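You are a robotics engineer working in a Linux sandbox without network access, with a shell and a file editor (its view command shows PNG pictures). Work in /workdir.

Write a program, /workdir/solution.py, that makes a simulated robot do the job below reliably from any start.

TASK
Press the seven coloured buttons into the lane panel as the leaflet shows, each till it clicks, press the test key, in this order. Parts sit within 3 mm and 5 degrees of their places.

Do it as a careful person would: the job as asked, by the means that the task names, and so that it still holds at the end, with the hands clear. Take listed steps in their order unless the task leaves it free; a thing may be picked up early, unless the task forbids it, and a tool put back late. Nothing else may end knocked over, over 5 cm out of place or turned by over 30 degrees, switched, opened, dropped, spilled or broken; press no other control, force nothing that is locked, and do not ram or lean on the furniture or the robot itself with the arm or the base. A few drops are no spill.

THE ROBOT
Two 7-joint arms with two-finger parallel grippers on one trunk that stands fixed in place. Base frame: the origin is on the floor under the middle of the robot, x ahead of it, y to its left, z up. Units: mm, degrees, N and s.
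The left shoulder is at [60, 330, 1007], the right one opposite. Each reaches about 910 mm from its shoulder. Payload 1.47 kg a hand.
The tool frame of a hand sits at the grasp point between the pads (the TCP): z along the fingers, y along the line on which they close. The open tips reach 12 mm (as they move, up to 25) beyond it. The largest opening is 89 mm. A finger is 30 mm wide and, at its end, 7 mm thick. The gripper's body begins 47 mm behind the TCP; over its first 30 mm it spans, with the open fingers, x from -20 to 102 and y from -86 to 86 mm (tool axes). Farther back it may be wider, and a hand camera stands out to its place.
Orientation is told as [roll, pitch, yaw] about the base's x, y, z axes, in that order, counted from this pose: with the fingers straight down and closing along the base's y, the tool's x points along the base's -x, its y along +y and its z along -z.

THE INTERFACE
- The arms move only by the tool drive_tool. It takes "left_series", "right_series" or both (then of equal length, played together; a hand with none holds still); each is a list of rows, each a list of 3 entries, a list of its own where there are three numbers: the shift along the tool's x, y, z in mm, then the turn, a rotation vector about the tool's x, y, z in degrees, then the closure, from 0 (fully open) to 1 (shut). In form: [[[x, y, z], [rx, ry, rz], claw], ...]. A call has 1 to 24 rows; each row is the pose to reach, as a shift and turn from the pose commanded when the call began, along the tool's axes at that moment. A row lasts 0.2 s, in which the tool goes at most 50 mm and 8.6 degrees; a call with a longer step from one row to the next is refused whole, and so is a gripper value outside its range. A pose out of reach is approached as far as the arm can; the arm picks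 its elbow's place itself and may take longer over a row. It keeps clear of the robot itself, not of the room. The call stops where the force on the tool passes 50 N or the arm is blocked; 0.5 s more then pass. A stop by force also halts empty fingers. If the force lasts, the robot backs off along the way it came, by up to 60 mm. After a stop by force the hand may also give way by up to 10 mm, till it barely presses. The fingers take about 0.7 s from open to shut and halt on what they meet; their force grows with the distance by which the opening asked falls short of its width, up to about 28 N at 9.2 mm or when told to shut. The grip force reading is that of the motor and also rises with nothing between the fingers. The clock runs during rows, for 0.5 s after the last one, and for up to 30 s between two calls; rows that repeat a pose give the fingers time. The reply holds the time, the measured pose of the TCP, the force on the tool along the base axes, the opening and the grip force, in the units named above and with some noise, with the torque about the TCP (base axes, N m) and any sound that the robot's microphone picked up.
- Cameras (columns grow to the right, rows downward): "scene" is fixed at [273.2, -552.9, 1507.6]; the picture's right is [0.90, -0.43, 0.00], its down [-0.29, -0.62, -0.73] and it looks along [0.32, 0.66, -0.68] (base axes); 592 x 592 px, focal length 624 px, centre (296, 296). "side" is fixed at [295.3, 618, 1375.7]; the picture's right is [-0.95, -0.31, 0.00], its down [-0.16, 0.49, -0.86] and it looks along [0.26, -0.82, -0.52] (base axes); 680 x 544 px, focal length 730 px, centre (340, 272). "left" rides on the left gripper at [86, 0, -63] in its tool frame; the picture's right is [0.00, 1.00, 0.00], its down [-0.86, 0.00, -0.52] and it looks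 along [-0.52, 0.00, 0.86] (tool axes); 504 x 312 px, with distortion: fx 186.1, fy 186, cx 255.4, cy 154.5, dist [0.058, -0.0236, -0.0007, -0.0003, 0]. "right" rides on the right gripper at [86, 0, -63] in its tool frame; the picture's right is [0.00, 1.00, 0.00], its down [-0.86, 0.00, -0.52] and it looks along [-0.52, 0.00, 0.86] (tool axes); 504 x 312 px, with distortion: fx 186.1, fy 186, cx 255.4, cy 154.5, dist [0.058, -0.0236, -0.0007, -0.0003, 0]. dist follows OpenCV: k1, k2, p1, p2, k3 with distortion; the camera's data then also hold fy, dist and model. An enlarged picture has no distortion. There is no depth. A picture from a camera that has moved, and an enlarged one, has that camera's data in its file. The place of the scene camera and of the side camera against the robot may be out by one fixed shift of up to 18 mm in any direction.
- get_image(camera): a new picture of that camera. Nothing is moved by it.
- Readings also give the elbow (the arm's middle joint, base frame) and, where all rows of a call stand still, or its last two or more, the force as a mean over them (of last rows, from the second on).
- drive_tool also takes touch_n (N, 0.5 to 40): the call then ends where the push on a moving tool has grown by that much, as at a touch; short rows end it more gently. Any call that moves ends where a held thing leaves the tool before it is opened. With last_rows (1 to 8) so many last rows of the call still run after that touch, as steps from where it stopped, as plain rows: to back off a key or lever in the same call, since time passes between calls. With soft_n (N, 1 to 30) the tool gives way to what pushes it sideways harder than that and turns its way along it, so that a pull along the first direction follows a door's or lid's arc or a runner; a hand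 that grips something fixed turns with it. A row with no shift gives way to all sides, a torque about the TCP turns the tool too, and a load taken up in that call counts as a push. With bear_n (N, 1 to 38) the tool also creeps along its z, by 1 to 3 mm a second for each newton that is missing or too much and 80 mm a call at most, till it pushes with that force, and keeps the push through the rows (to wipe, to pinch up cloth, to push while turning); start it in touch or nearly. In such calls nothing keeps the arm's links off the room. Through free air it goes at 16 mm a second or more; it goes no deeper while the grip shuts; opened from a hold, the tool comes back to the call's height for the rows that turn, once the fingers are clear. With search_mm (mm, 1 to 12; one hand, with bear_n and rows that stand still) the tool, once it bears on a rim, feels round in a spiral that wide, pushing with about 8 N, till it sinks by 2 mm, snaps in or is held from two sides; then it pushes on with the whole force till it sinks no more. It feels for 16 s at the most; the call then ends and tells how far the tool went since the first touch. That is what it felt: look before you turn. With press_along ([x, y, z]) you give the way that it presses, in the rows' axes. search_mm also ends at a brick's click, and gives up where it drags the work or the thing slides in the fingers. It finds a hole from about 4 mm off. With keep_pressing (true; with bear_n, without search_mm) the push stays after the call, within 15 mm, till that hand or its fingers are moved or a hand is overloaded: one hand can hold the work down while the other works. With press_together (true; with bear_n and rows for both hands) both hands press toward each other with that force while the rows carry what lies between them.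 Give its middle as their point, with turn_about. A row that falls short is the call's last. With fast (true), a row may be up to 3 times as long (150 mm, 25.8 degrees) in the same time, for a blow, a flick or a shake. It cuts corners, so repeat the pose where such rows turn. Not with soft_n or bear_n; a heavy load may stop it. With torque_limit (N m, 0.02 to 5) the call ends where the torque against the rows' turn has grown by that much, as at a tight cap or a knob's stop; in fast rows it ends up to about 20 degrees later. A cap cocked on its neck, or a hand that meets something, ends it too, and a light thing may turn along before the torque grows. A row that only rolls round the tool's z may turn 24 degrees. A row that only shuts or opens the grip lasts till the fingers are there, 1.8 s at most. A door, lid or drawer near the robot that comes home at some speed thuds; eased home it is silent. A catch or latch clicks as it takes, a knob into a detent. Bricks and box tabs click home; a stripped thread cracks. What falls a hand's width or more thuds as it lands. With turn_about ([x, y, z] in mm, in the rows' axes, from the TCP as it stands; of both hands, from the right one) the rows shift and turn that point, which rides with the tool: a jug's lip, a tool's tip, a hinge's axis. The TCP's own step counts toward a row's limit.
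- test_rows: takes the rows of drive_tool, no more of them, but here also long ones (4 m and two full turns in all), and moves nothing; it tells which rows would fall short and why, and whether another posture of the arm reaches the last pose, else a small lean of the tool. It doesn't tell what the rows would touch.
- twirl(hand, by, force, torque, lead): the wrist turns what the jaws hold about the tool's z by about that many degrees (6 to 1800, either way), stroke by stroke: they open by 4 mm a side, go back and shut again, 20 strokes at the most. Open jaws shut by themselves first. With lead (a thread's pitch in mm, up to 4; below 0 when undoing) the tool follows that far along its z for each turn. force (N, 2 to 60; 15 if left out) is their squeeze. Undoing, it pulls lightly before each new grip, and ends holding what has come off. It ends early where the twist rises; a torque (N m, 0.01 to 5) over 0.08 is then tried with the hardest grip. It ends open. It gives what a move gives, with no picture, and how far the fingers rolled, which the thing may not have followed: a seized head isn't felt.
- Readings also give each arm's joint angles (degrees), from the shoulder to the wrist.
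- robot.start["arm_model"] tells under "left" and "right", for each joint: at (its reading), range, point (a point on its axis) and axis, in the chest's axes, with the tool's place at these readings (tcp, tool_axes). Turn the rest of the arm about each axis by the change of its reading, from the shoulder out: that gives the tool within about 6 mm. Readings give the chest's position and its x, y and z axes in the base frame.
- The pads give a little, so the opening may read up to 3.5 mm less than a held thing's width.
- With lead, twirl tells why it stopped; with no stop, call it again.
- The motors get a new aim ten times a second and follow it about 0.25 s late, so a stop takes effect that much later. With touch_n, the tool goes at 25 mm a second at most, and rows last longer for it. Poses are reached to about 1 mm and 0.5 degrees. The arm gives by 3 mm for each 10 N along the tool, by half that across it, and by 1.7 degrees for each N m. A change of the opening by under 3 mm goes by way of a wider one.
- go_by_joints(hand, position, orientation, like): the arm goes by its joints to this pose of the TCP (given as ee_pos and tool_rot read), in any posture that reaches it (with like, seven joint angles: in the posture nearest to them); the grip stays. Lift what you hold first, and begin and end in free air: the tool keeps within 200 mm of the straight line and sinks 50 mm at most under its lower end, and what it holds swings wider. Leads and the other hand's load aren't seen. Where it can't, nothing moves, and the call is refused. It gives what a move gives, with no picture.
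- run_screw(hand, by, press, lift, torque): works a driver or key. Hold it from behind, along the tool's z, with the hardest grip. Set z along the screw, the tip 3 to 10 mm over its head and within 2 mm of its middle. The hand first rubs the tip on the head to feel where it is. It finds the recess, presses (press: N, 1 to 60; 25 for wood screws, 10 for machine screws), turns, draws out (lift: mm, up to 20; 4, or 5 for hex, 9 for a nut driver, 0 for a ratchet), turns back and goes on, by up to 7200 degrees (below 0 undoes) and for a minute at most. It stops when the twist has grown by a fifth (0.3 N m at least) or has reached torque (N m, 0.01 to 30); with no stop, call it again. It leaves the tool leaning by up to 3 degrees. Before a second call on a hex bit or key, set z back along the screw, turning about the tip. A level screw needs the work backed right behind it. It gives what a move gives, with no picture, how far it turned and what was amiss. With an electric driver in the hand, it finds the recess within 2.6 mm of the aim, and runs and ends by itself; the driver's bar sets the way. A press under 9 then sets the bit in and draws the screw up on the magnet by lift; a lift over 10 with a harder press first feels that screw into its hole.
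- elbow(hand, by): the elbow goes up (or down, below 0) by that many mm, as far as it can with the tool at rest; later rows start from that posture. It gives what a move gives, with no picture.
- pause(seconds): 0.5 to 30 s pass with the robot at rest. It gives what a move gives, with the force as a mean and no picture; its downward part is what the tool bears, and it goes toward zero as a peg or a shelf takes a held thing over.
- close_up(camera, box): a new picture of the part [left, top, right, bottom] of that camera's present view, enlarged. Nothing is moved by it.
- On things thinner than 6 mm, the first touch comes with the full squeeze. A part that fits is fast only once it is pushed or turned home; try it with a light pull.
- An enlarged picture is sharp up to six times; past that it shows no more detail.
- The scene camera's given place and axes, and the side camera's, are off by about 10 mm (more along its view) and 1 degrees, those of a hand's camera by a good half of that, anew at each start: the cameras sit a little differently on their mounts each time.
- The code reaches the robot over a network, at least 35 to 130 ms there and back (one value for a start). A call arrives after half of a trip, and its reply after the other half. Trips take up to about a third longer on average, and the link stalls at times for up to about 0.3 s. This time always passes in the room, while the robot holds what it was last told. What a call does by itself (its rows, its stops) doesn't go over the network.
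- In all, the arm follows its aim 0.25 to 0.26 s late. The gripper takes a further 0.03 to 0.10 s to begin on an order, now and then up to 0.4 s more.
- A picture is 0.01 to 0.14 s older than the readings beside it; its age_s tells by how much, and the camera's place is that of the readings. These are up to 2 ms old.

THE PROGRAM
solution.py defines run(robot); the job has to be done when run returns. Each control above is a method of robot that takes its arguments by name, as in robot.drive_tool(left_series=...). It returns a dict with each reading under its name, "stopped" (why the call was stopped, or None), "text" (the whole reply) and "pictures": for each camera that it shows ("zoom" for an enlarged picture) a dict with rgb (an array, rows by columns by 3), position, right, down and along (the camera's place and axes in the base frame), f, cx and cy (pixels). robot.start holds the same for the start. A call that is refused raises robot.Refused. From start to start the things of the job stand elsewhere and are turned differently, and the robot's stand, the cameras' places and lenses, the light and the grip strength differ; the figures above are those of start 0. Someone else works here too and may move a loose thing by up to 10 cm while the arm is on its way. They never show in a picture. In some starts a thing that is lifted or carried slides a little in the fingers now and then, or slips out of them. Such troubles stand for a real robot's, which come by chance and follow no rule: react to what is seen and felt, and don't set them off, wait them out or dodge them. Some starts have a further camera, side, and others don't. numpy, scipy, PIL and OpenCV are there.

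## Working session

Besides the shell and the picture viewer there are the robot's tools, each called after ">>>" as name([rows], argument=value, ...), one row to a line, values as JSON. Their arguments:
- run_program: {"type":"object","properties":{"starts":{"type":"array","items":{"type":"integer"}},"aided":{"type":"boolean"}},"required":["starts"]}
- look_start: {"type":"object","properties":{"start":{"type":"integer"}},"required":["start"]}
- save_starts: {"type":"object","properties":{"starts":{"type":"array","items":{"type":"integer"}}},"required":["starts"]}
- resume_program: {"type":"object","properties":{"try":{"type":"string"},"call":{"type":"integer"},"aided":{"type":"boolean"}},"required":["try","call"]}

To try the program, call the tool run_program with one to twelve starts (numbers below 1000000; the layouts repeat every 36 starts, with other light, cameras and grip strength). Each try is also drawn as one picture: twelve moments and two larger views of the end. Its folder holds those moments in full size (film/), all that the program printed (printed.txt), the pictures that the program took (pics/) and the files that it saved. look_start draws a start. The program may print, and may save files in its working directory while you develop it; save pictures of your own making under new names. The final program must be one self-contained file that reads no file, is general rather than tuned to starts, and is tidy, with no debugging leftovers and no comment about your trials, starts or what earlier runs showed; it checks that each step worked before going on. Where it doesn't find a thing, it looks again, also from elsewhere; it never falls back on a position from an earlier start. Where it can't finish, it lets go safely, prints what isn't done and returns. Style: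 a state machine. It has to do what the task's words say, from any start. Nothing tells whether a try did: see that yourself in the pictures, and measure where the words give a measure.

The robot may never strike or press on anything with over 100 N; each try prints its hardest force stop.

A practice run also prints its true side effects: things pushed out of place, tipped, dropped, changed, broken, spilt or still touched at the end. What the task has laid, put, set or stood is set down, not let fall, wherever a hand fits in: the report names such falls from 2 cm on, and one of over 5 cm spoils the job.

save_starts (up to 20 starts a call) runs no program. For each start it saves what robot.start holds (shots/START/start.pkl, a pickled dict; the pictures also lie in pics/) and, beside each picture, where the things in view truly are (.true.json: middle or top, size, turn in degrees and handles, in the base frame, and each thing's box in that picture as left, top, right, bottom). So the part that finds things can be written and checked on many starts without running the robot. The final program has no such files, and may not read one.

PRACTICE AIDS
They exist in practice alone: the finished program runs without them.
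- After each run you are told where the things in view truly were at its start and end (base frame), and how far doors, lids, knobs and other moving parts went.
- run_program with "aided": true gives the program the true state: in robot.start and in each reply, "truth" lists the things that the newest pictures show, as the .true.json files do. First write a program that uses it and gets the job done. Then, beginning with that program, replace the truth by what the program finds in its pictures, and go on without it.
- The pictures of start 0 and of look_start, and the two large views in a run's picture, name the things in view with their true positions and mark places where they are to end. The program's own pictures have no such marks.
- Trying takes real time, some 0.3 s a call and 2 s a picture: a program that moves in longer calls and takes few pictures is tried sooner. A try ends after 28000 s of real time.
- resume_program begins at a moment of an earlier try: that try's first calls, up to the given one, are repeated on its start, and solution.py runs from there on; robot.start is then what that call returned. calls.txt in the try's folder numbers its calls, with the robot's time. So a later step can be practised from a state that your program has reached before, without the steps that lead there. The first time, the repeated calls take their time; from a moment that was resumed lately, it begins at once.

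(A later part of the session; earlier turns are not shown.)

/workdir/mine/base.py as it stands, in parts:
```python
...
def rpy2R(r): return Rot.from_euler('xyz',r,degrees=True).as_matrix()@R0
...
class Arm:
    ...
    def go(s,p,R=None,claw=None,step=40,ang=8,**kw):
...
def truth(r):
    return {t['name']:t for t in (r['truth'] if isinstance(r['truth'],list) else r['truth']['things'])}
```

```bash
cd /workdir; head -10 runs/005_start0/printed.txt; ls runs/005_start0/pics | grep png; cat > mine/mont.py <<'EOF'
import sys
from PIL import Image, ImageDraw
out=sys.argv[1]; cols=int(sys.argv[2]); w=int(sys.argv[3]); fs=sys.argv[4:]
ims=[]
for f in fs:
    im=Image.open(f).convert('RGB'); im=im.resize((w,int(im.height*w/im.width)),Image.LANCZOS)
    ImageDraw.Draw(im).text((3,3),'/'.join(f.split('/')[-3::2])[-34:],fill=(255,255,0)); ims.append(im)
rows=[ims[i:i+cols] for i in range(0,len(ims),cols)]
H=sum(max(i.height for i in r) for r in rows)
W=Image.new('RGB',(w*cols,H)); y=0
for r in rows:
    for k,i in enumerate(r): W.paste(i,(k*w,y))
    y+=max(i.height for i in r)
W.save(out)
EOF
python3 mine/mont.py mine/m.png 3 560 $(ls runs/005_start0/pics/*zoom.png)
python3 mine/mont.py mine/m2.png 3 504 $(ls runs/005_start0/pics/*right.png)
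```

```text
0 89.0 [480.9, 140.4, 752.2] stopped in row 17 (right hand): the force on the tool changed by as much as was asked; the commanded pose now lies on the row's line, as far along as the tool got [-0.3, 0.1, 0.4] [480.8, 140.4, 752.2] [-1.1, -0.5, -0.8]
0.2 70.8 [479.4, 140.0, 758.3] stopped in row 13 (right hand): the force on the tool changed by as much as was asked; the commanded pose now lies on the row's line, as far along as the tool got [-0.6, 0.3, -0.6] [479.4, 140.1, 758.4] [0.9, 0.0, -0.8]
0.4 52.5 [480.1, 140.4, 762.5] stopped in row 11 (right hand): the force on the tool changed by as much as was asked; the commanded pose now lies on the row's line, as far along as the tool got [0.5, -0.2, -0.7] [480.0, 140.4, 762.5] [-0.2, 0.0, -0.7]
0.5 44.1 [479.9, 139.2, 763.6] stopped in row 10 (right hand): the force on the tool changed by as much as was asked; the commanded pose now lies on the row's line, as far along as the tool got [0.0, 0.6, 0.9] [479.9, 139.2, 763.6] [-0.3, -0.8, 0.0]
0.6 35.9 [479.7, 140.1, 764.2] stopped in row 10 (right hand): the force on the tool changed by as much as was asked; the commanded pose now lies on the row's line, as far along as the tool got [0.2, 0.6, 0.5] [479.8, 140.0, 764.3] [0.2, -0.6, 0.1]
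0.7 26.8 [480.6, 140.1, 765.2] stopped in row 10 (right hand): the force on the tool changed by as much as was asked; the commanded pose now lies on the row's line, as far along as the tool got [-0.8, -0.2, 0.2] [480.7, 140.1, 765.2] [-0.9, -0.6, 0.8]
0.75 22.2 [479.7, 140.3, 765.1] stopped in row 10 (right hand): the force on the tool changed by as much as was asked; the commanded pose now lies on the row's line, as far along as the tool got [0.8, -0.4, 0.7] [479.7, 140.3, 765.1] [0.2, -0.1, 0.5]
0.8 17.9 [480.3, 139.8, 765.2] stopped in row 9 (right hand): the force on the tool changed by as much as was asked; the commanded pose now lies on the row's line, as far along as the tool got [-0.7, -0.6, 0.0] [480.4, 139.8, 765.2] [0.2, -0.3, 0.3]
0.9 9.8 [479.9, 139.7, 765.1] stopped in row 10 (right hand): the force on the tool changed by as much as was asked; the commanded pose now lies on the row's line, as far along as the tool got [-0.7, 0.3, 1.2] [479.9, 139.8, 765.1] [-0.4, 0.9, 0.0]
1 0.0 [480.0, 139.9, 764.4] stopped in row 10 (right hand): the force on the tool changed by as much as was asked; the commanded pose now lies on the row's line, as far along as the tool got [0.7, -0.4, 0.3] [480.0, 139.9, 764.4] [0.2, -0.3, -0.7]
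000_left.png
000_right.png
000_scene.png
000_side.png
001_zoom.png
002_zoom.png
003_zoom.png
012_zoom.png
013_right.png
039_zoom.png
040_right.png
061_zoom.png
062_right.png
067_right.png
069_right.png
072_right.png
073_zoom.png
076_zoom.png
078_zoom.png
079_scene.png
```

View /workdir/mine/m.png

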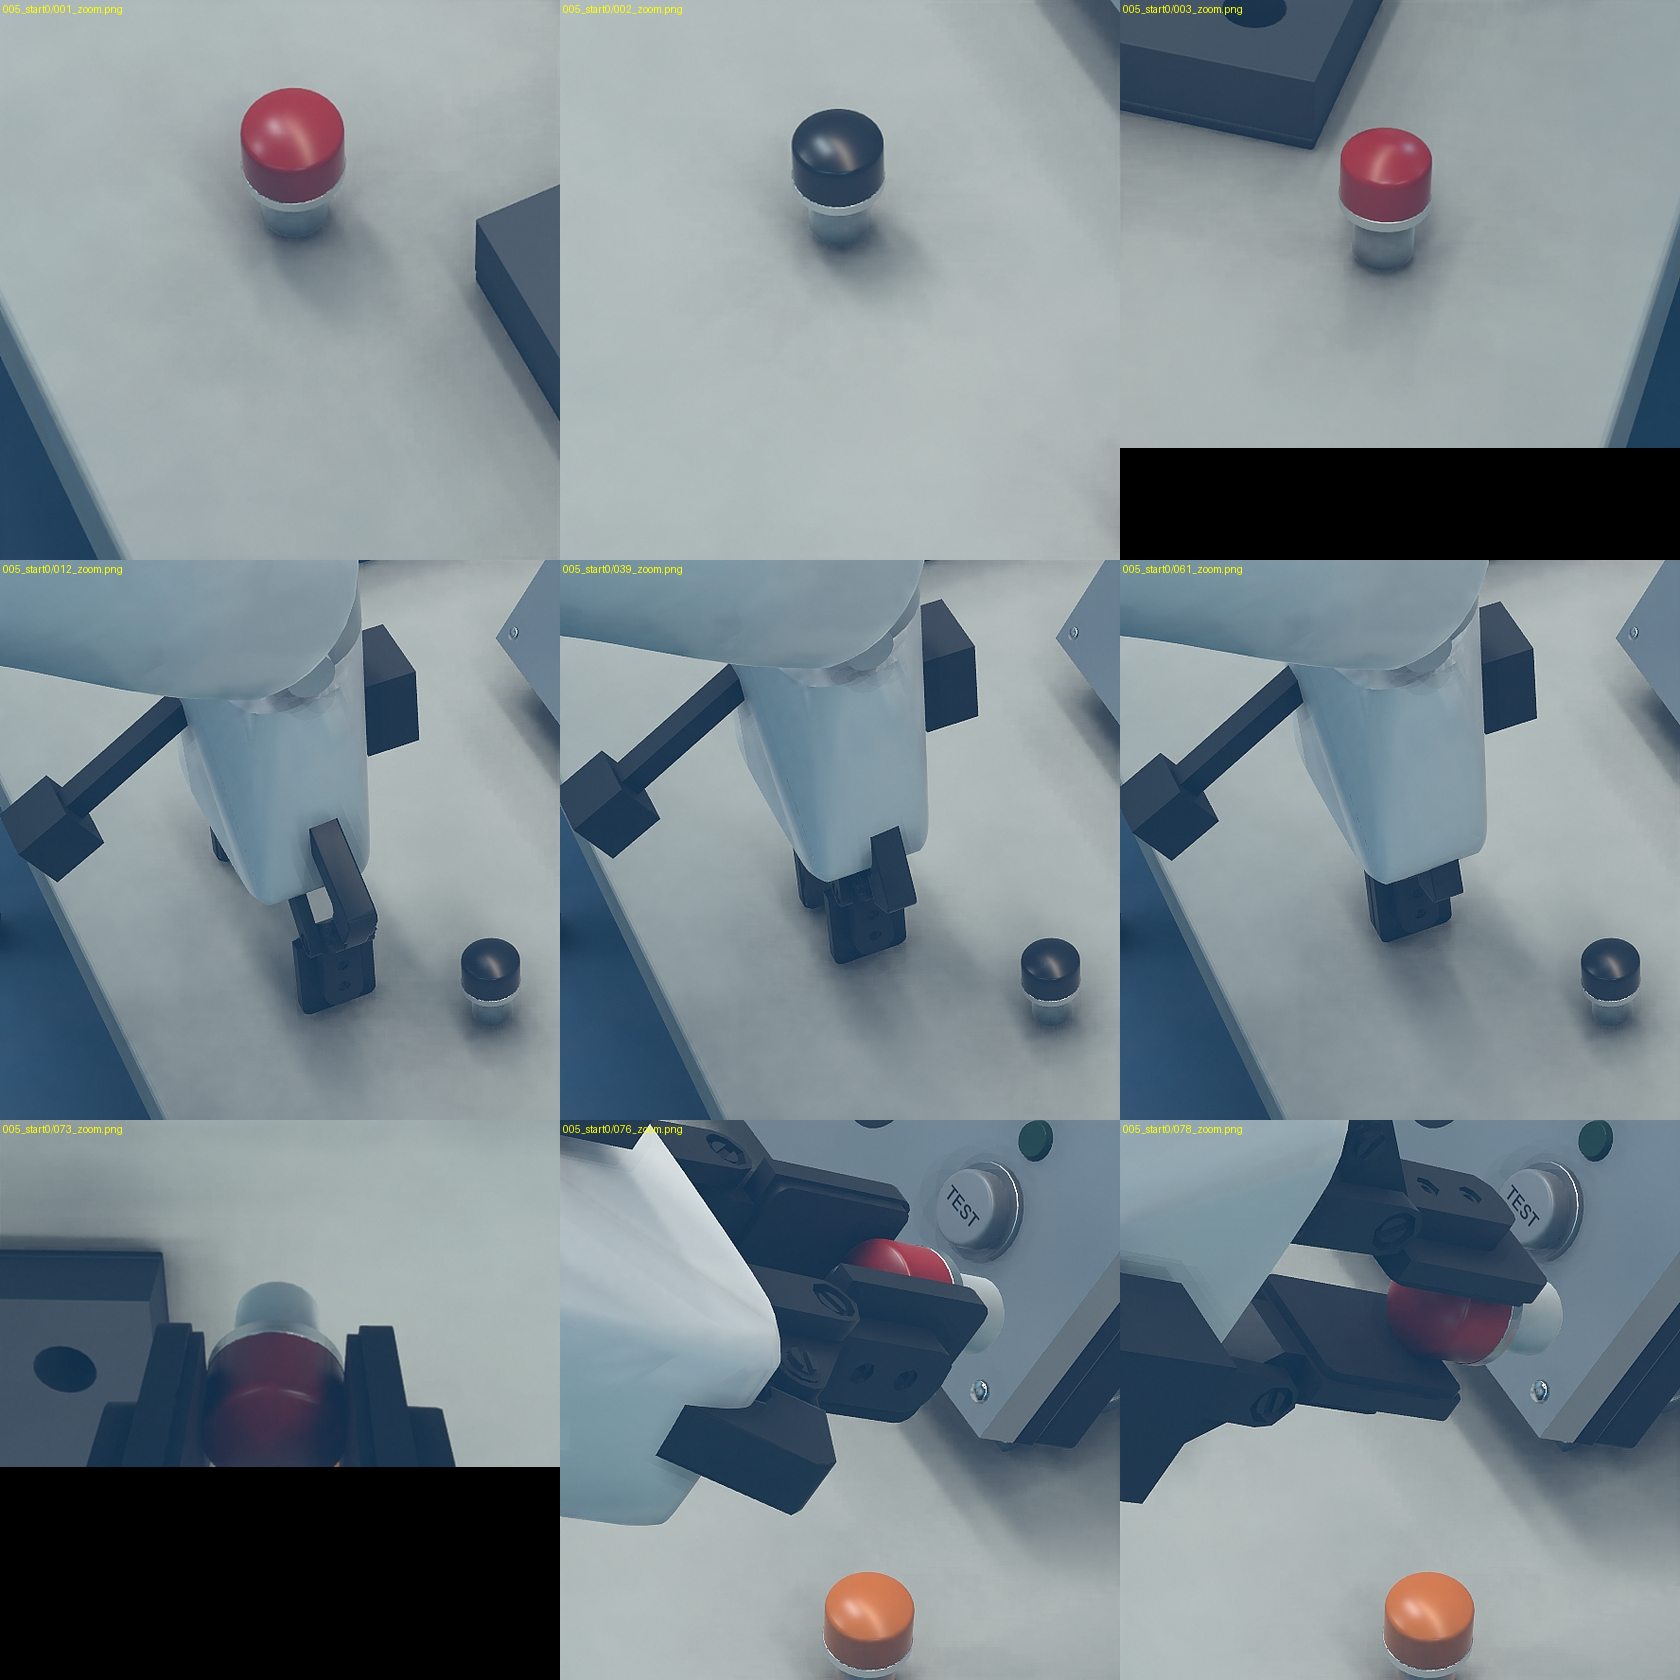

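View /workdir/mine/m2.png

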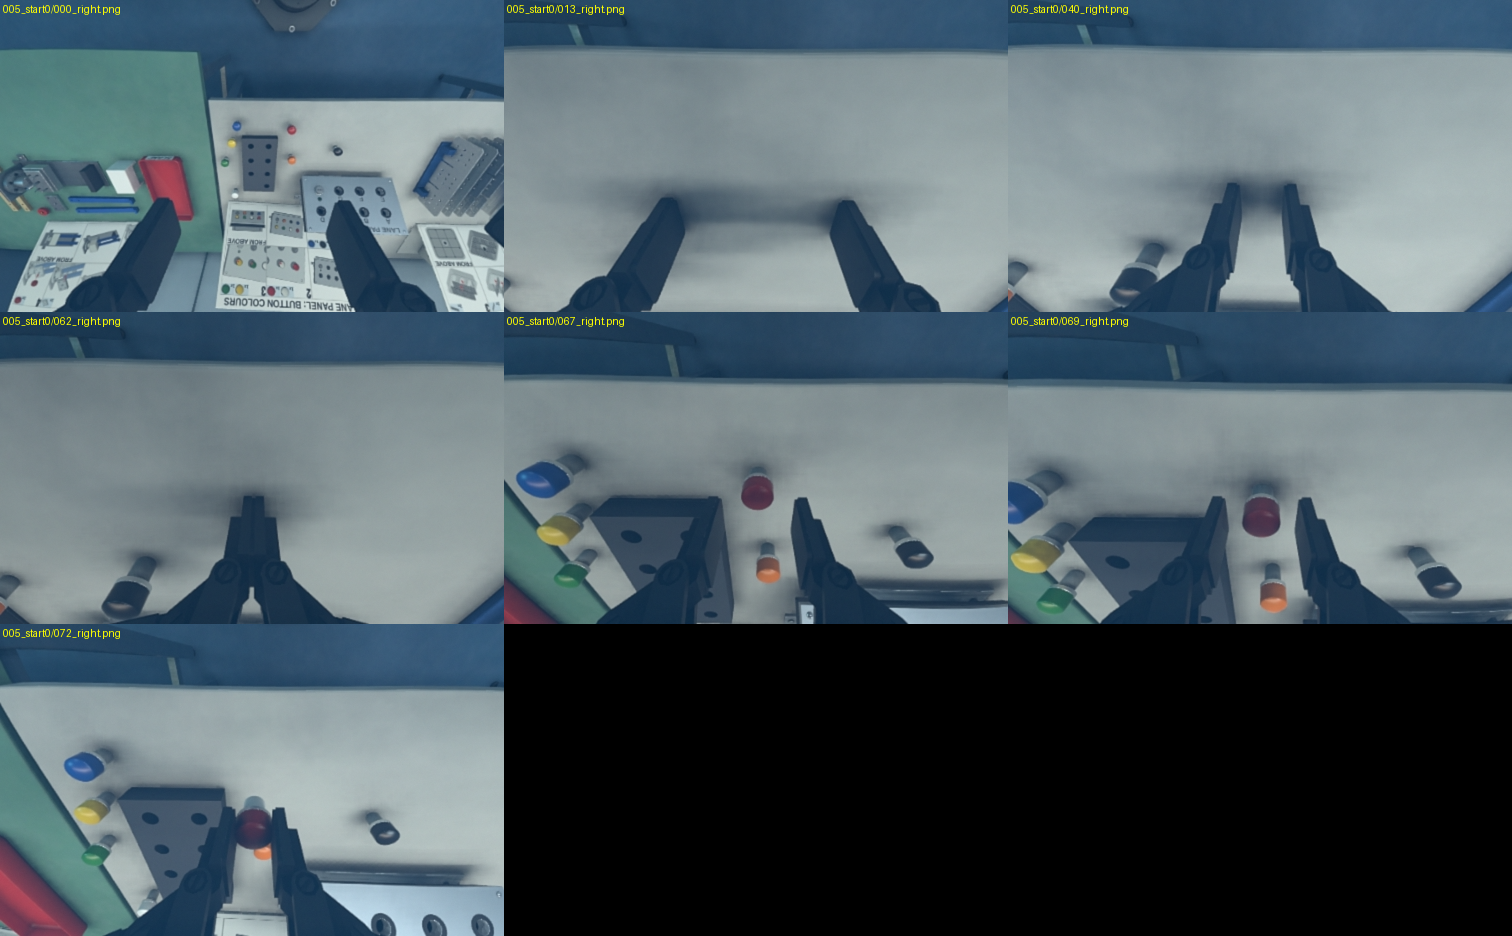

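```bash
cd /workdir; cat > mine/t1.py <<'EOF'
import numpy as np, json, cv2
from PIL import Image
c=json.load(open('runs/004_start0/pics/010_zoom.json')); im=np.array(Image.open('runs/004_start0/pics/010_zoom.png').convert('RGB'))
print(c)
n=np.array([-np.sin(np.radians(55)),0,np.cos(np.radians(55))]); v=np.array([np.cos(np.radians(55)),0,np.sin(np.radians(55))]); u=np.array([0,-1.,0])
o=np.array([642,10,811.])-n*2
S=5
U,V=np.meshgrid(np.arange(-210,60,1/S),np.arange(120,-60,-1/S))
P=o+U[...,None]*u+V[...,None]*v-np.array(c['position'])
z=P@np.array(c['along']); x=c['cx']+c['f']*(P@np.array(c['right']))/z; y=c['cy']+c['f']*(P@np.array(c['down']))/z
out=cv2.remap(im,x.astype('f4')-.5,y.astype('f4')-.5,cv2.INTER_CUBIC)
for a in range(-200,60,50): cv2.line(out,(int((a+210)*S),0),(int((a+210)*S),900),(255,0,0),1)
for a in range(-50,120,50): cv2.line(out,(0,int((120-a)*S)),(1400,int((120-a)*S)),(255,0,0),1)
Image.fromarray(out).save('mine/m.png')
EOF
python3 mine/t1.py
```

```text
{'position': [441.6, 84.4, 932.2], 'right': [-0.0016, 1.0, -0.0003], 'down': [0.4831, 0.001, 0.8756], 'along': [0.8756, 0.0012, -0.4831], 'f': 268.9, 'cx': 252.4, 'cy': 176.1, 'age_s': 0.034}
```

View /workdir/mine/m.png

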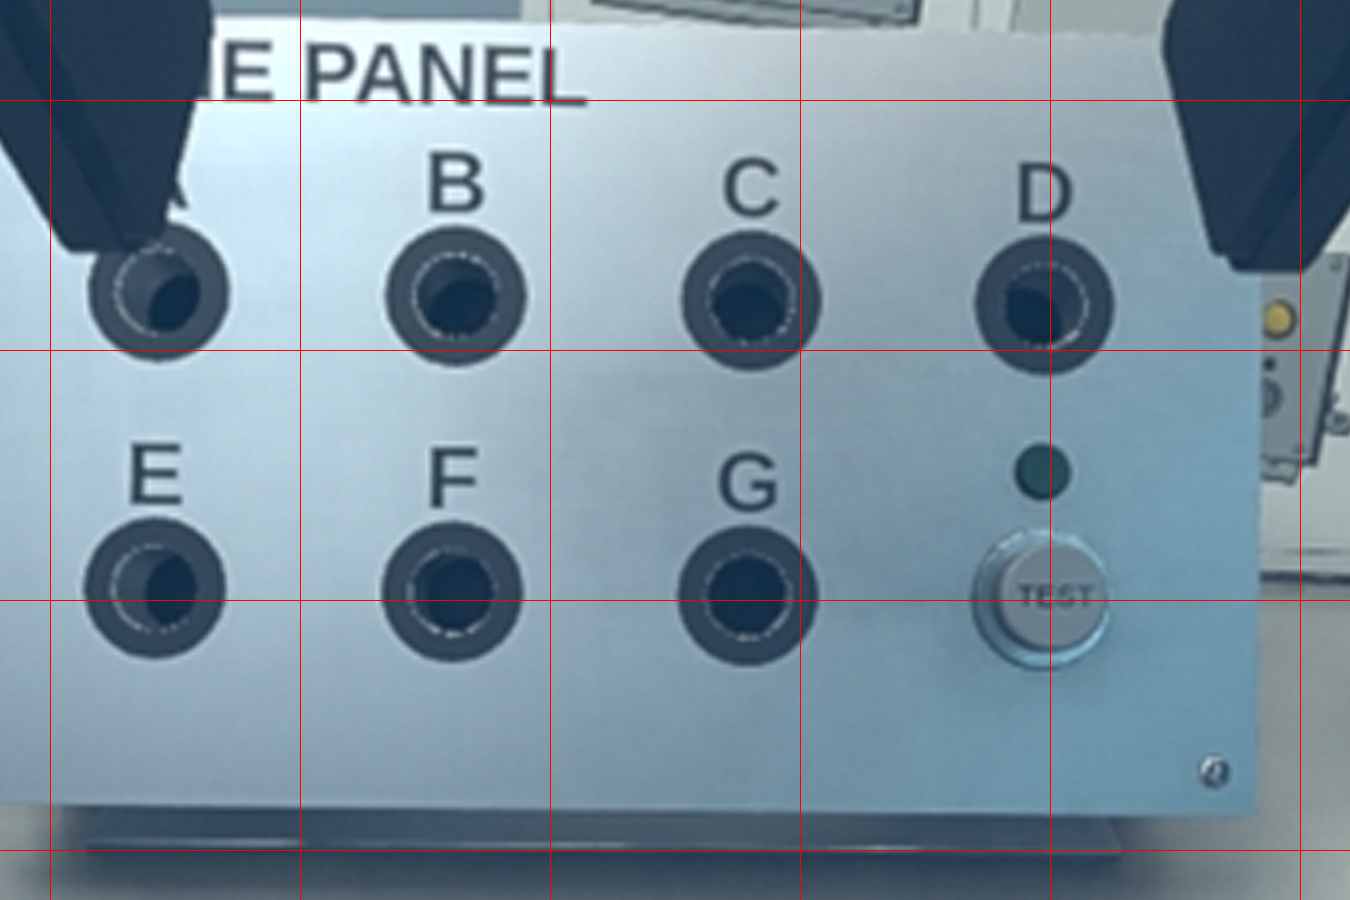

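```bash
cd /workdir; cat mine/base.py > solution.py; cat >> solution.py <<'EOF'
LOG=open('log.txt','w')
def log(*a): print(*a,file=LOG,flush=True)
def proj(pic,P):
    d=np.array(P,float)-pic['position']; z=d@pic['along']
    return np.array([pic['cx']+pic['f']*(d@pic['right'])/z, pic['cy']+pic['f']*(d@pic['down'])/z])
def Rz(a): return Rot.from_rotvec([0,0,a],degrees=True).as_matrix()
def run(robot):
    T=truth(robot.start)
    key=np.array(T['test key']['centre'])
    a=Arm(robot,'right'); l=Arm(robot,'left')
    s,c=np.sin(np.radians(55)),np.cos(np.radians(55))
    n=np.array([-s,0,c]); v=np.array([c,0,s]); u=np.array([0,-1.,0])
    def show(tag,r):
        p=np.array(r['right_ee_pos'])-key; F=np.array(r['right_force'])
        extra={k:x for k,x in r.items() if not k.startswith(('left','right','chest','text','pictures','truth'))}
        log(tag,np.round([p@u,p@v,p@n],1),'F',np.round([F@u,F@v,F@n],1),r['right_finger_gap'],extra,r['right_joint angles'])
    r=l.go([350,450,1150])
    Rp=rpy2R([0,-55,0])@Rz(170)
    a.go([480,0,1000],rpy2R([0,0,0])@Rz(90),claw=1)
    a.go(key+u*-30+v*30+n*100,Rp)
    for uu,vv in [(-30,30),(-150,30),(-90,-25),(-90,95)]:
        r=a.go(key+u*uu+v*vv+n*40); show('pre',r)
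        r=a.go(key+u*uu+v*vv+n*10,step=2,touch_n=2); show('touch',r)
        r=a.go(key+u*uu+v*vv+n*40)
    a.go(key+n*120)
    b=np.array(T['red lane button']['centre'])
    a.go([b[0],b[1],900],rpy2R([0,0,0])@Rz(170),claw=.5)
    a.go([b[0],b[1],810]); a.go([b[0],b[1],788],step=10)
    r=robot.drive_tool(right_series=[[[0,0,0],[0,0,0],1]]); a.claw=1; show('grip',r)
    r=a.go([b[0],b[1],900])
    H=key+u*-180+v*60
    r=a.go(H+n*100,Rp); show('pre',r)
    r=a.go(H+n*52); show('pre',r)
    for i in range(3):
        e=H+n*52-np.array(r['right_ee_pos'])
        r=a.go(a.p+e); show('corr',r)
    robot.get_image(camera='right')
    robot.close_up(camera='right',box=[205,130,305,220])
    p0=a.p.copy()
    for k in range(1,40):
        r=a.go(p0-n*k*1.0); show('step%d'%k,r)
        if np.array(r['right_force'])@n>30 or r['stopped']: break
    log(r['text'])
    robot.close_up(camera='right',box=[205,130,305,220])
    r=a.go(a.p+n*8,claw=1); show('back',r)
    r=a.go(a.p,claw=.55); show('open',r)
    r=a.go(a.p+n*40); show('away',r)
    robot.close_up(camera='right',box=[205,110,305,200])
    log(truth(robot.get_image(camera='right')))
EOF
```

```text
(no output)
```

>>> run_program(starts=[0], aided=true)

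```text
start 0: the program ran to its end; ended at 88 s after 73 calls; force stops 0; side effects: none; picture: runs/006_start0/film.png
truly, at the start (base frame, mm): red lane button middle [467.0, -83.0, 758.0], turned 100.0 degrees; white lane button middle [708.0, -250.0, 758.0], turned -29.0 degrees; green lane button middle [579.0, -275.0, 758.0], turned -25.0 degrees; yellow lane button middle [510.0, -250.0, 758.0], turned 103.0 degrees; blue lane button middle [458.0, -233.0, 758.0], turned -155.0 degrees; black lane button middle [534.0, 56.0, 758.0], turned 5.0 degrees; orange lane button middle [565.0, -73.0, 758.0], turned 105.0 degrees; test key middle [642.0, 10.0, 811.0], slid to -0.0 (shut 0.0, open 3.0)
truly, at the end (base frame, mm): red lane button middle [679.0, 190.0, 858.0], turned 96.0 degrees; white lane button middle [708.0, -250.0, 758.0], turned -29.0 degrees; green lane button middle [579.0, -275.0, 758.0], turned -25.0 degrees; yellow lane button middle [510.0, -250.0, 758.0], turned 103.0 degrees; blue lane button middle [458.0, -233.0, 758.0], turned -155.0 degrees; black lane button middle [534.0, 56.0, 758.0], turned 5.0 degrees; orange lane button middle [565.0, -73.0, 758.0], turned 105.0 degrees; test key middle [642.0, 10.0, 811.0], slid to -0.0 (shut 0.0, open 3.0); divider plate middle [606.0, 370.0, 792.0], turned 0.0 degrees; divider plate middle [606.0, 406.0, 792.0], turned 0.0 degrees; divider plate middle [606.0, 442.0, 792.0], turned 0.0 degrees; plate holder middle [606.0, 425.0, 758.0], turned -90.0 degrees; divider plate middle [606.0, 478.0, 792.0], turned 0.0 degrees; leaflet middle [868.0, -76.0, 873.0], turned -93.0 degrees; button holder middle [596.0, -170.0, 752.0], turned -90.0 degrees
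truly, parts that move: test key slides from 0 (shut) to 3 (open) mm: -0 at the start, -0 to -0 on the way, -0 at the end
```

```bash
cd /workdir; d=$(ls -d runs/* | tail -1); cut -c1-260 $d/log.txt;  python3 mine/mont.py mine/m.png 3 504 $(ls $d/pics/*.png | tail -n +5)
```

```text
pre [-30.5  30.3  39. ] F [-0.6  0.2 -0.3] 0.1 {'stopped': None, 't': 10.0} [88.9, 54.8, -60.7, 112.4, -14.7, -4.1, 63.9]
touch [-29.3  29.8  20.4] F [0.4 0.3 1. ] 0.1 {'stopped': "stopped in row 13 (right hand): the force on the tool changed by as much as was asked; the commanded pose now lies on the row's line, as far along as the tool got", 't': 13.1, 'stopped in row 13 (right
pre [-150.    29.8   39. ] F [ 0.   0.1 -0. ] 0.1 {'stopped': None, 't': 16.2} [85.2, 61.9, -54.0, 88.4, -10.2, 13.8, 64.5]
touch [-149.7   30.2   20.3] F [-0.1  0.5  1.2] 0.1 {'stopped': "stopped in row 12 (right hand): the force on the tool changed by as much as was asked; the commanded pose now lies on the row's line, as far along as the tool got", 't': 19.3, 'stopped in row 12 
pre [-90.8 -24.2  40. ] F [ 0.2 -0.5  0.7] 0.1 {'stopped': None, 't': 22.1} [93.3, 63.1, -58.8, 106.4, -10.1, 0.9, 69.2]
touch [-90.7 -24.9  20.2] F [ 0.  -0.7  0.3] 0.1 {'stopped': "stopped in row 13 (right hand): the force on the tool changed by as much as was asked; the commanded pose now lies on the row's line, as far along as the tool got", 't': 25.3, 'stopped in row 13 (ri
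pre [-90.7  94.3  39. ] F [ 0.  -0.7 -0.9] 0.1 {'stopped': None, 't': 28.3} [81.2, 53.1, -54.4, 94.3, -12.5, 10.1, 57.5]
touch [-90.   93.8  20.5] F [-0.5 -0.4  0.1] 0.1 {'stopped': "stopped in row 13 (right hand): the force on the tool changed by as much as was asked; the commanded pose now lies on the row's line, as far along as the tool got", 't': 31.5, 'stopped in row 13 (ri
grip [  92.9 -118.4  130.2] F [0.8 0.5 0.3] 23.9 {'stopped': None, 't': 40.4} [73.5, 24.1, -42.6, 125.9, 26.3, 38.8, 2.4]
pre [-178.6   62.2   99. ] F [-0.7 -0.5 -0.5] 23.9 {'stopped': None, 't': 44.8} [92.9, 59.8, -60.1, 86.8, 0.7, 22.4, 55.1]
pre [-180.5   62.4   52.4] F [-1.3 -0.1  0.4] 23.9 {'stopped': None, 't': 46.6} [84.8, 64.8, -56.6, 78.6, 1.7, 21.6, 54.7]
corr [-179.5   59.1   51.6] F [-1.   0.1 -0.4] 23.9 {'stopped': None, 't': 47.4} [85.1, 65.0, -56.7, 79.3, 1.7, 21.1, 55.0]
corr [-180.5   60.4   52. ] F [0.2 0.  0.1] 23.9 {'stopped': None, 't': 48.3} [85.0, 64.9, -56.7, 78.9, 1.7, 21.4, 54.9]
corr [-179.4   59.8   52.4] F [-0.1 -0.5 -0.2] 23.9 {'stopped': None, 't': 49.1} [85.1, 64.8, -56.7, 79.3, 1.7, 21.2, 54.9]
step1 [-179.4   59.3   51. ] F [-0.8 -0.3 -0.6] 23.9 {'stopped': None, 't': 50.2} [85.0, 65.0, -56.6, 79.2, 1.7, 21.1, 54.9]
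step2 [-179.3   59.4   51. ] F [0.6 1.  0.2] 23.9 {'stopped': None, 't': 51.1} [85.0, 64.9, -56.7, 79.2, 1.7, 21.1, 54.9]
step3 [-179.6   59.2   49.2] F [ 0.4 -0.3  1.4] 23.9 {'stopped': None, 't': 51.9} [84.6, 65.2, -56.5, 78.7, 1.8, 21.2, 54.9]
step4 [-178.9   59.2   47.8] F [-0.6 -0.1 -0.1] 23.9 {'stopped': None, 't': 52.7} [84.5, 65.3, -56.4, 78.6, 1.8, 21.1, 54.9]
step5 [-179.7   59.9   46.7] F [ 0.  -0.9  0.1] 23.9 {'stopped': None, 't': 53.6} [84.2, 65.5, -56.3, 78.2, 1.8, 21.2, 54.9]
step6 [-179.5   59.9   46.7] F [ 0.2 -1.1  0.2] 23.9 {'stopped': None, 't': 54.4} [84.2, 65.5, -56.4, 78.2, 1.8, 21.2, 54.9]
step7 [-179.1   59.4   45.4] F [ 0.6 -0.7 -0.5] 23.9 {'stopped': None, 't': 55.3} [84.0, 65.6, -56.3, 78.1, 1.8, 21.1, 54.9]
step8 [-179.8   59.4   43.7] F [ 0.2 -0.3 -0.8] 23.9 {'stopped': None, 't': 56.1} [83.7, 65.9, -56.1, 77.6, 1.9, 21.2, 54.9]
step9 [-179.2   59.5   43.3] F [ 0.4 -1.4  0.6] 23.9 {'stopped': None, 't': 57.0} [83.5, 65.8, -56.1, 77.5, 1.9, 21.2, 54.8]
step10 [-179.4   59.6   42.1] F [-1.2  1.   1. ] 23.9 {'stopped': None, 't': 58.6} [83.4, 66.0, -56.1, 77.5, 1.9, 20.9, 54.8]
step11 [-179.6   59.5   40.8] F [-1.2  2.6  2.4] 23.9 {'stopped': None, 't': 59.4} [83.3, 66.2, -56.1, 77.3, 1.9, 20.8, 55.0]
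step12 [-179.5   59.5   40.6] F [-3.6  2.3  0.7] 23.9 {'stopped': None, 't': 60.3} [83.3, 66.1, -56.0, 77.4, 1.9, 20.6, 54.9]
step13 [-179.5   59.5   39.5] F [-1.7  2.8  2.1] 23.9 {'stopped': None, 't': 61.2} [83.1, 66.4, -56.1, 77.1, 1.9, 20.8, 55.0]
step14 [-179.4   59.5   38.6] F [-2.   3.2  2.1] 23.9 {'stopped': None, 't': 62.0} [82.9, 66.5, -56.0, 76.8, 1.9, 20.8, 55.0]
step15 [-179.6   59.5   37.5] F [-1.1  2.1  1.9] 23.9 {'stopped': None, 't': 62.9} [82.7, 66.6, -55.9, 76.6, 1.9, 20.8, 55.0]
step16 [-179.4   59.7   36.2] F [-4.   1.3  1.9] 23.9 {'stopped': None, 't': 63.7} [82.5, 66.7, -55.7, 76.4, 2.0, 20.8, 54.8]
step17 [-179.4   59.6   35.2] F [-3.7  2.   1.3] 23.9 {'stopped': None, 't': 64.6} [82.3, 66.8, -55.6, 76.3, 2.0, 20.7, 54.8]
step18 [-179.4   59.5   34.2] F [-3.2  2.5  1.7] 23.9 {'stopped': None, 't': 65.4} [82.1, 66.9, -55.6, 76.0, 2.0, 20.8, 54.8]
step19 [-179.4   59.4   33. ] F [-3.1  2.1  2.4] 23.9 {'stopped': None, 't': 66.3} [81.9, 67.0, -55.5, 75.7, 2.0, 20.9, 54.8]
step20 [-179.6   59.5   32.2] F [-2.9  1.8  2.3] 23.9 {'stopped': None, 't': 67.1} [81.7, 67.1, -55.4, 75.5, 2.0, 20.9, 54.8]
step21 [-179.5   59.5   31.5] F [-3.3  2.3  2. ] 23.9 {'stopped': None, 't': 68.2} [81.6, 67.3, -55.4, 75.3, 2.0, 20.9, 54.8]
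step22 [-179.4   59.6   30.5] F [-1.6  1.6  1.9] 23.9 {'stopped': None, 't': 69.0} [81.4, 67.4, -55.3, 75.0, 2.0, 21.0, 54.8]
step23 [-179.7   59.7   29. ] F [-2.2  3.1  0.3] 23.9 {'stopped': None, 't': 69.9} [81.2, 67.6, -55.3, 74.7, 2.1, 21.0, 54.9]
step24 [-179.6   59.7   28.5] F [-3.6  3.1  0.6] 23.9 {'stopped': None, 't': 70.7} [81.1, 67.6, -55.2, 74.7, 2.1, 20.9, 54.8]
step25 [-179.9   59.6   28. ] F [-1.   1.9  4.5] 23.9 {'stopped': None, 't': 71.6} [80.9, 67.8, -55.2, 74.4, 2.1, 21.2, 54.8]
step26 [-180.    59.7   27.9] F [-0.9  1.4  5.9] 23.9 {'stopped': None, 't': 72.4} [80.9, 67.8, -55.2, 74.2, 2.1, 21.3, 54.8]
step27 [-180.1   59.7   27.9] F [1.1 0.3 8.8] 23.9 {'stopped': None, 't': 73.2} [80.8, 67.8, -55.1, 74.2, 2.1, 21.3, 54.8]
step28 [-180.2   59.6   27.8] F [-0.6  0.6  7.9] 23.9 {'stopped': None, 't': 74.1} [80.8, 67.8, -55.1, 74.2, 2.1, 21.2, 54.8]
step29 [-180.3   60.3   26.9] F [-1.1  1.4  8.2] 23.9 {'stopped': None, 't': 74.9, 'heard': 'snap'} [80.6, 67.9, -55.1, 73.8, 2.1, 21.4, 54.8]
step30 [-180.3   60.3   26.9] F [ 1.1  0.7 11.1] 23.9 {'stopped': None, 't': 75.8} [80.6, 68.0, -55.1, 73.7, 2.1, 21.5, 54.9]
step31 [-180.3   60.3   26.9] F [ 1.5  1.8 13.7] 23.9 {'stopped': None, 't': 76.6} [80.6, 68.0, -55.1, 73.7, 2.1, 21.5, 54.9]
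step32 [-180.4   60.3   26.8] F [ 4.5 -0.3 17.2] 23.9 {'stopped': None, 't': 77.5} [80.5, 68.0, -55.0, 73.5, 2.1, 21.6, 54.8]
step33 [-180.4   60.3   26.8] F [ 4.2 -0.1 18.5] 23.9 {'stopped': None, 't': 78.3} [80.5, 68.0, -55.1, 73.6, 2.1, 21.6, 54.8]
step34 [-180.4   60.3   26.8] F [ 7.6 -1.6 21.2] 23.9 {'stopped': None, 't': 79.2} [80.4, 68.0, -55.0, 73.3, 2.1, 21.9, 54.8]
step35 [-180.4   60.3   26.7] F [ 7.1 -1.7 24.7] 23.9 {'stopped': None, 't': 80.0} [80.4, 68.1, -55.0, 73.3, 2.1, 21.8, 54.8]
step36 [-180.4   60.3   26.6] F [ 7.2 -2.3 23.7] 23.9 {'stopped': None, 't': 80.8} [80.4, 68.1, -55.0, 73.3, 2.1, 21.8, 54.8]
step37 [-180.4   60.6   24.7] F [ 5.4 -1.  22.4] 23.9 {'stopped': None, 't': 81.7} [80.1, 68.3, -54.9, 73.0, 2.1, 21.7, 54.8]
step38 [-180.7   60.5   23.9] F [ 6.6 -1.1 23.3] 23.9 {'stopped': None, 't': 82.5} [79.9, 68.4, -54.9, 72.7, 2.1, 21.8, 54.8]
step39 [-180.5   60.6   23. ] F [ 7.4 -1.3 24.7] 23.9 {'stopped': None, 't': 83.4} [79.7, 68.6, -54.8, 72.4, 2.2, 21.9, 54.8]
t: 83.4
left_ee_pos: [350.2, 449.9, 1149.9]
left_tool_rot: [0.1, -0.1, 0.0]
left_force: [0.2, 0.5, 0.5]
left_ft_torque: [0.0, 0.0, 0.02]
left_finger_gap: 88.8
left_grip_force: 0.0
left_joint angles: [50.6, -47.4, -39.5, 111.5, -29.3, 106.4, -167.4]
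left_elbow: [-33.7, 496.6, 1236.5]
right_ee_pos: [657.9, 190.5, 873.8]
right_tool_rot: [13.8, 53.9, -163.2]
right_force: [-21.0, -7.4, 13.1]
right_ft_torque: [-0.1, 0.05, -0.18]
right_finger_gap: 23.9
right_grip_force: 27.9
right_joint angles: [79.7, 68.6, -54.8, 72.4, 2.2, 21.9, 54.8]
right_elbow: [154.5, -58.5, 1083.7]
right joints allow a turn about the tool's z of: [150.0, -260.0]
chest position: [-0.8, -0.1, 1007.1]
chest axes: [[1.0, 0.0, 0.0008], [0.0, 1.0, 0.0003], [-0.0008, -0.0003, 1.0]]
back [-180.4   60.5   22.9] F [-1.9  2.   5.1] 23.9 {'stopped': None, 't': 84.4} [79.9, 68.4, -54.9, 72.9, 2.1, 21.4, 54.9]
open [-180.4   60.6   23. ] F [-0.5 -1.  -0.2] 39.9 {'stopped': None, 't': 87.0} [79.9, 68.4, -54.9, 72.9, 2.1, 21.4, 54.9]
away [-179.2   59.    60.3] F [-0.3 -1.1 -0. ] 39.9 {'stopped': None, 't': 88.1} [86.7, 63.9, -57.3, 81.2, 1.2, 20.7, 55.5]
{'red lane button': {'name': 'red lane button', 'centre': [679.0, 190.0, 858.0], 'size': [24.0, 24.0, 36.0], 'yaw': 96.0, 'tilt': 55, 'foot_top_z': [836.0, 880.0]}, 'white lane button': {'name': 'white lane button', 'centre': [708.0, -250.0, 758.0], 'size': [2
```

View /workdir/mine/m.png

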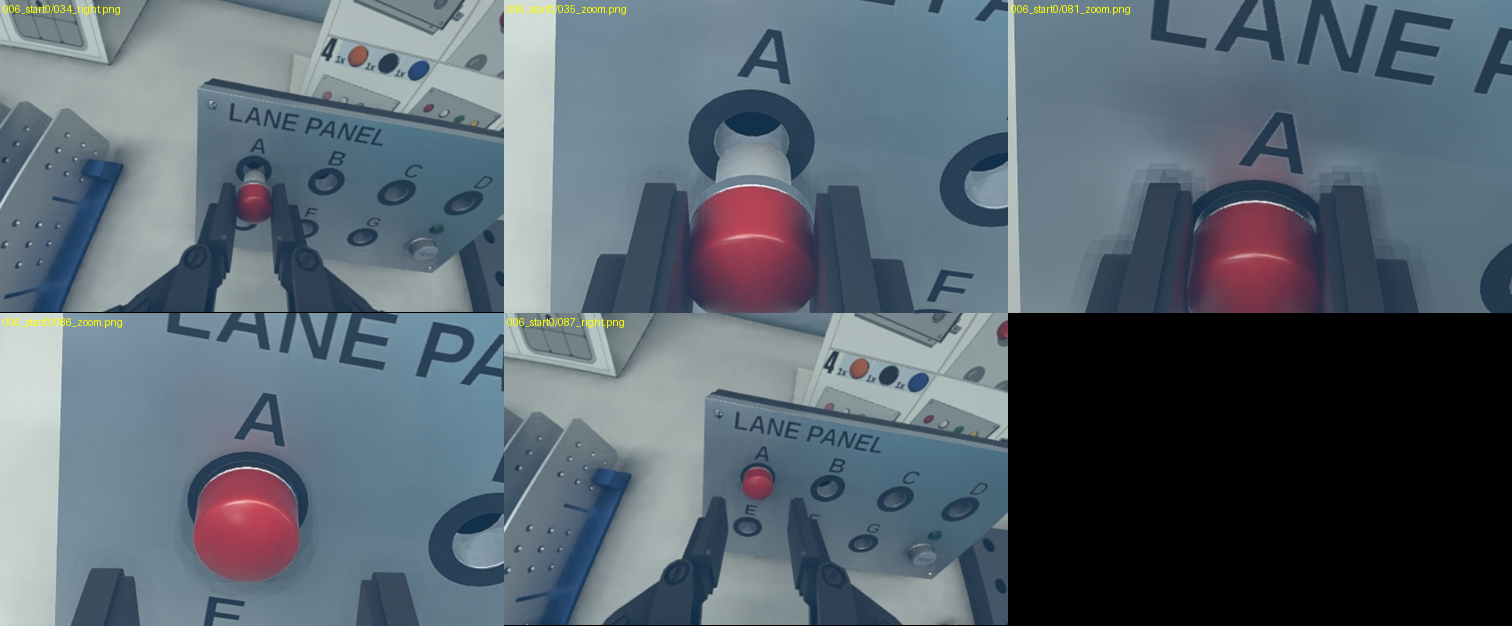

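```bash
cd /workdir; cat mine/base.py > solution.py; cat >> solution.py <<'EOF'
LOG=open('log.txt','w')
def log(*a): print(*a,file=LOG,flush=True)
def proj(pic,P):
    d=np.array(P,float)-pic['position']; z=d@pic['along']
    return np.array([pic['cx']+pic['f']*(d@pic['right'])/z, pic['cy']+pic['f']*(d@pic['down'])/z])
def Rz(a): return Rot.from_rotvec([0,0,a],degrees=True).as_matrix()
def run(robot):
    T=truth(robot.start)
    key=np.array(T['test key']['centre'])
    a=Arm(robot,'right'); l=Arm(robot,'left')
    S=robot.start['pictures']['scene']; D=robot.start['pictures']['side']
    def zoom(cam,P,h):
        u=proj(robot.start['pictures'][cam],P)
        r=robot.close_up(camera=cam,box=[max(0,int(u[0]-h)),max(0,int(u[1]-h)),int(u[0]+h),int(u[1]+h)])
        return r
    r=zoom('scene',T['red lane button']['centre'],45); log(r.get('truth'))
    r=robot.test_rows(right_series=[[[0,0,100],[0,0,90],0],[[0,0,100],[0,0,170],0],[[0,0,100],[0,0,270],0],[[0,0,100],[0,0,355],0],[[-700,0,100],[0,0,0],0]]); log({k:v for k,v in r.items()})
    r=robot.test_rows(right_series=[[[0,0,100],[0,0,90],0]]); log({k:v for k,v in r.items()})
    r=robot.test_rows(right_series=[[[0,0,100],[0,0,-90],0]]); log({k:v for k,v in r.items()})
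    r=robot.test_rows(right_series=[[[0,500,0],[0,0,0],0],[[0,300,0],[0,0,0],0]]); log({k:v for k,v in r.items()})
    r=l.go([250,550,1150]); log(r['text'])
    r=zoom('scene',T['red lane button']['centre'],45); log(truth(r)['red lane button'])
    r=zoom('scene',key+[60,0,0],110)
    r=zoom('side',key+[60,0,0],130)
    P=np.array([420,-50,1000.])
    for cam in ['scene','side']:
        C=robot.start['pictures'][cam]; log(cam,C['position'])
    for roll in [0,45,90,135,180]:
        for claw in [0.55]:
            r=a.go(P,rpy2R([0,0,0])@Rz(roll),claw=claw)
            log(roll,r['right_ee_pos'],r['right_tool_rot'],r['right_joint angles'])
    # look at the right hand from the left hand's camera
    Rl=rpy2R([-59,0,0])@Rz(90)
    Rl=Rot.from_rotvec([-59,0,0],degrees=True).as_matrix()@rpy2R([0,0,90])
    r=l.go([420,330,1100],Rl,claw=1); log(r['text'])
    for roll,claw in [(180,.55),(90,.55),(90,1),(90,0)]:
        r=a.go(P,rpy2R([0,0,0])@Rz(roll),claw=claw); r=robot.pause(seconds=1)
        log(roll,r['right_ee_pos'],r['right_tool_rot'],r['right_joint angles'])
        robot.close_up(camera='left',box=[120,20,390,240])
EOF
```

```text
(no output)
```

>>> run_program(starts=[22], aided=true)

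```text
start 22: the program ran to its end; ended at 28 s after 27 calls; force stops 0; side effects: none; picture: runs/007_start22/film.png
truly, at the start (base frame, mm): red lane button middle [531.0, 137.0, 759.0], turned -71.0 degrees; white lane button middle [630.0, -20.0, 758.0], turned 167.0 degrees; green lane button middle [404.0, -51.0, 758.0], turned -115.0 degrees; yellow lane button middle [332.0, 78.0, 758.0], turned -27.0 degrees; blue lane button middle [646.0, 120.0, 758.0], turned 60.0 degrees; black lane button middle [334.0, 145.0, 758.0], turned -89.0 degrees; orange lane button middle [595.0, 121.0, 758.0], turned -147.0 degrees; test key middle [542.0, 210.0, 811.0], slid to -0.0 (shut 0.0, open 3.0); button holder middle [496.0, 30.0, 752.0], turned -90.0 degrees
truly, at the end (base frame, mm): red lane button middle [531.0, 137.0, 759.0], turned -71.0 degrees; white lane button middle [630.0, -20.0, 758.0], turned 167.0 degrees; green lane button middle [404.0, -51.0, 758.0], turned -115.0 degrees; yellow lane button middle [332.0, 78.0, 758.0], turned -27.0 degrees; blue lane button middle [646.0, 120.0, 758.0], turned 60.0 degrees; black lane button middle [334.0, 145.0, 758.0], turned -89.0 degrees; orange lane button middle [595.0, 121.0, 758.0], turned -147.0 degrees; test key middle [542.0, 210.0, 811.0], slid to -0.0 (shut 0.0, open 3.0); button holder middle [496.0, 30.0, 752.0], turned -90.0 degrees; scrap tray middle [606.0, -275.0, 755.0], turned -90.0 degrees; divider plate middle [506.0, 570.0, 792.0], turned 0.0 degrees; divider plate middle [506.0, 606.0, 792.0], turned 0.0 degrees; fork hood middle [536.0, -390.0, 768.0], turned -90.0 degrees; divider plate middle [506.0, 642.0, 792.0], turned 0.0 degrees
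truly, parts that move: test key slides from 0 (shut) to 3 (open) mm: -0 at the start, -0 to -0 on the way, -0 at the end
```

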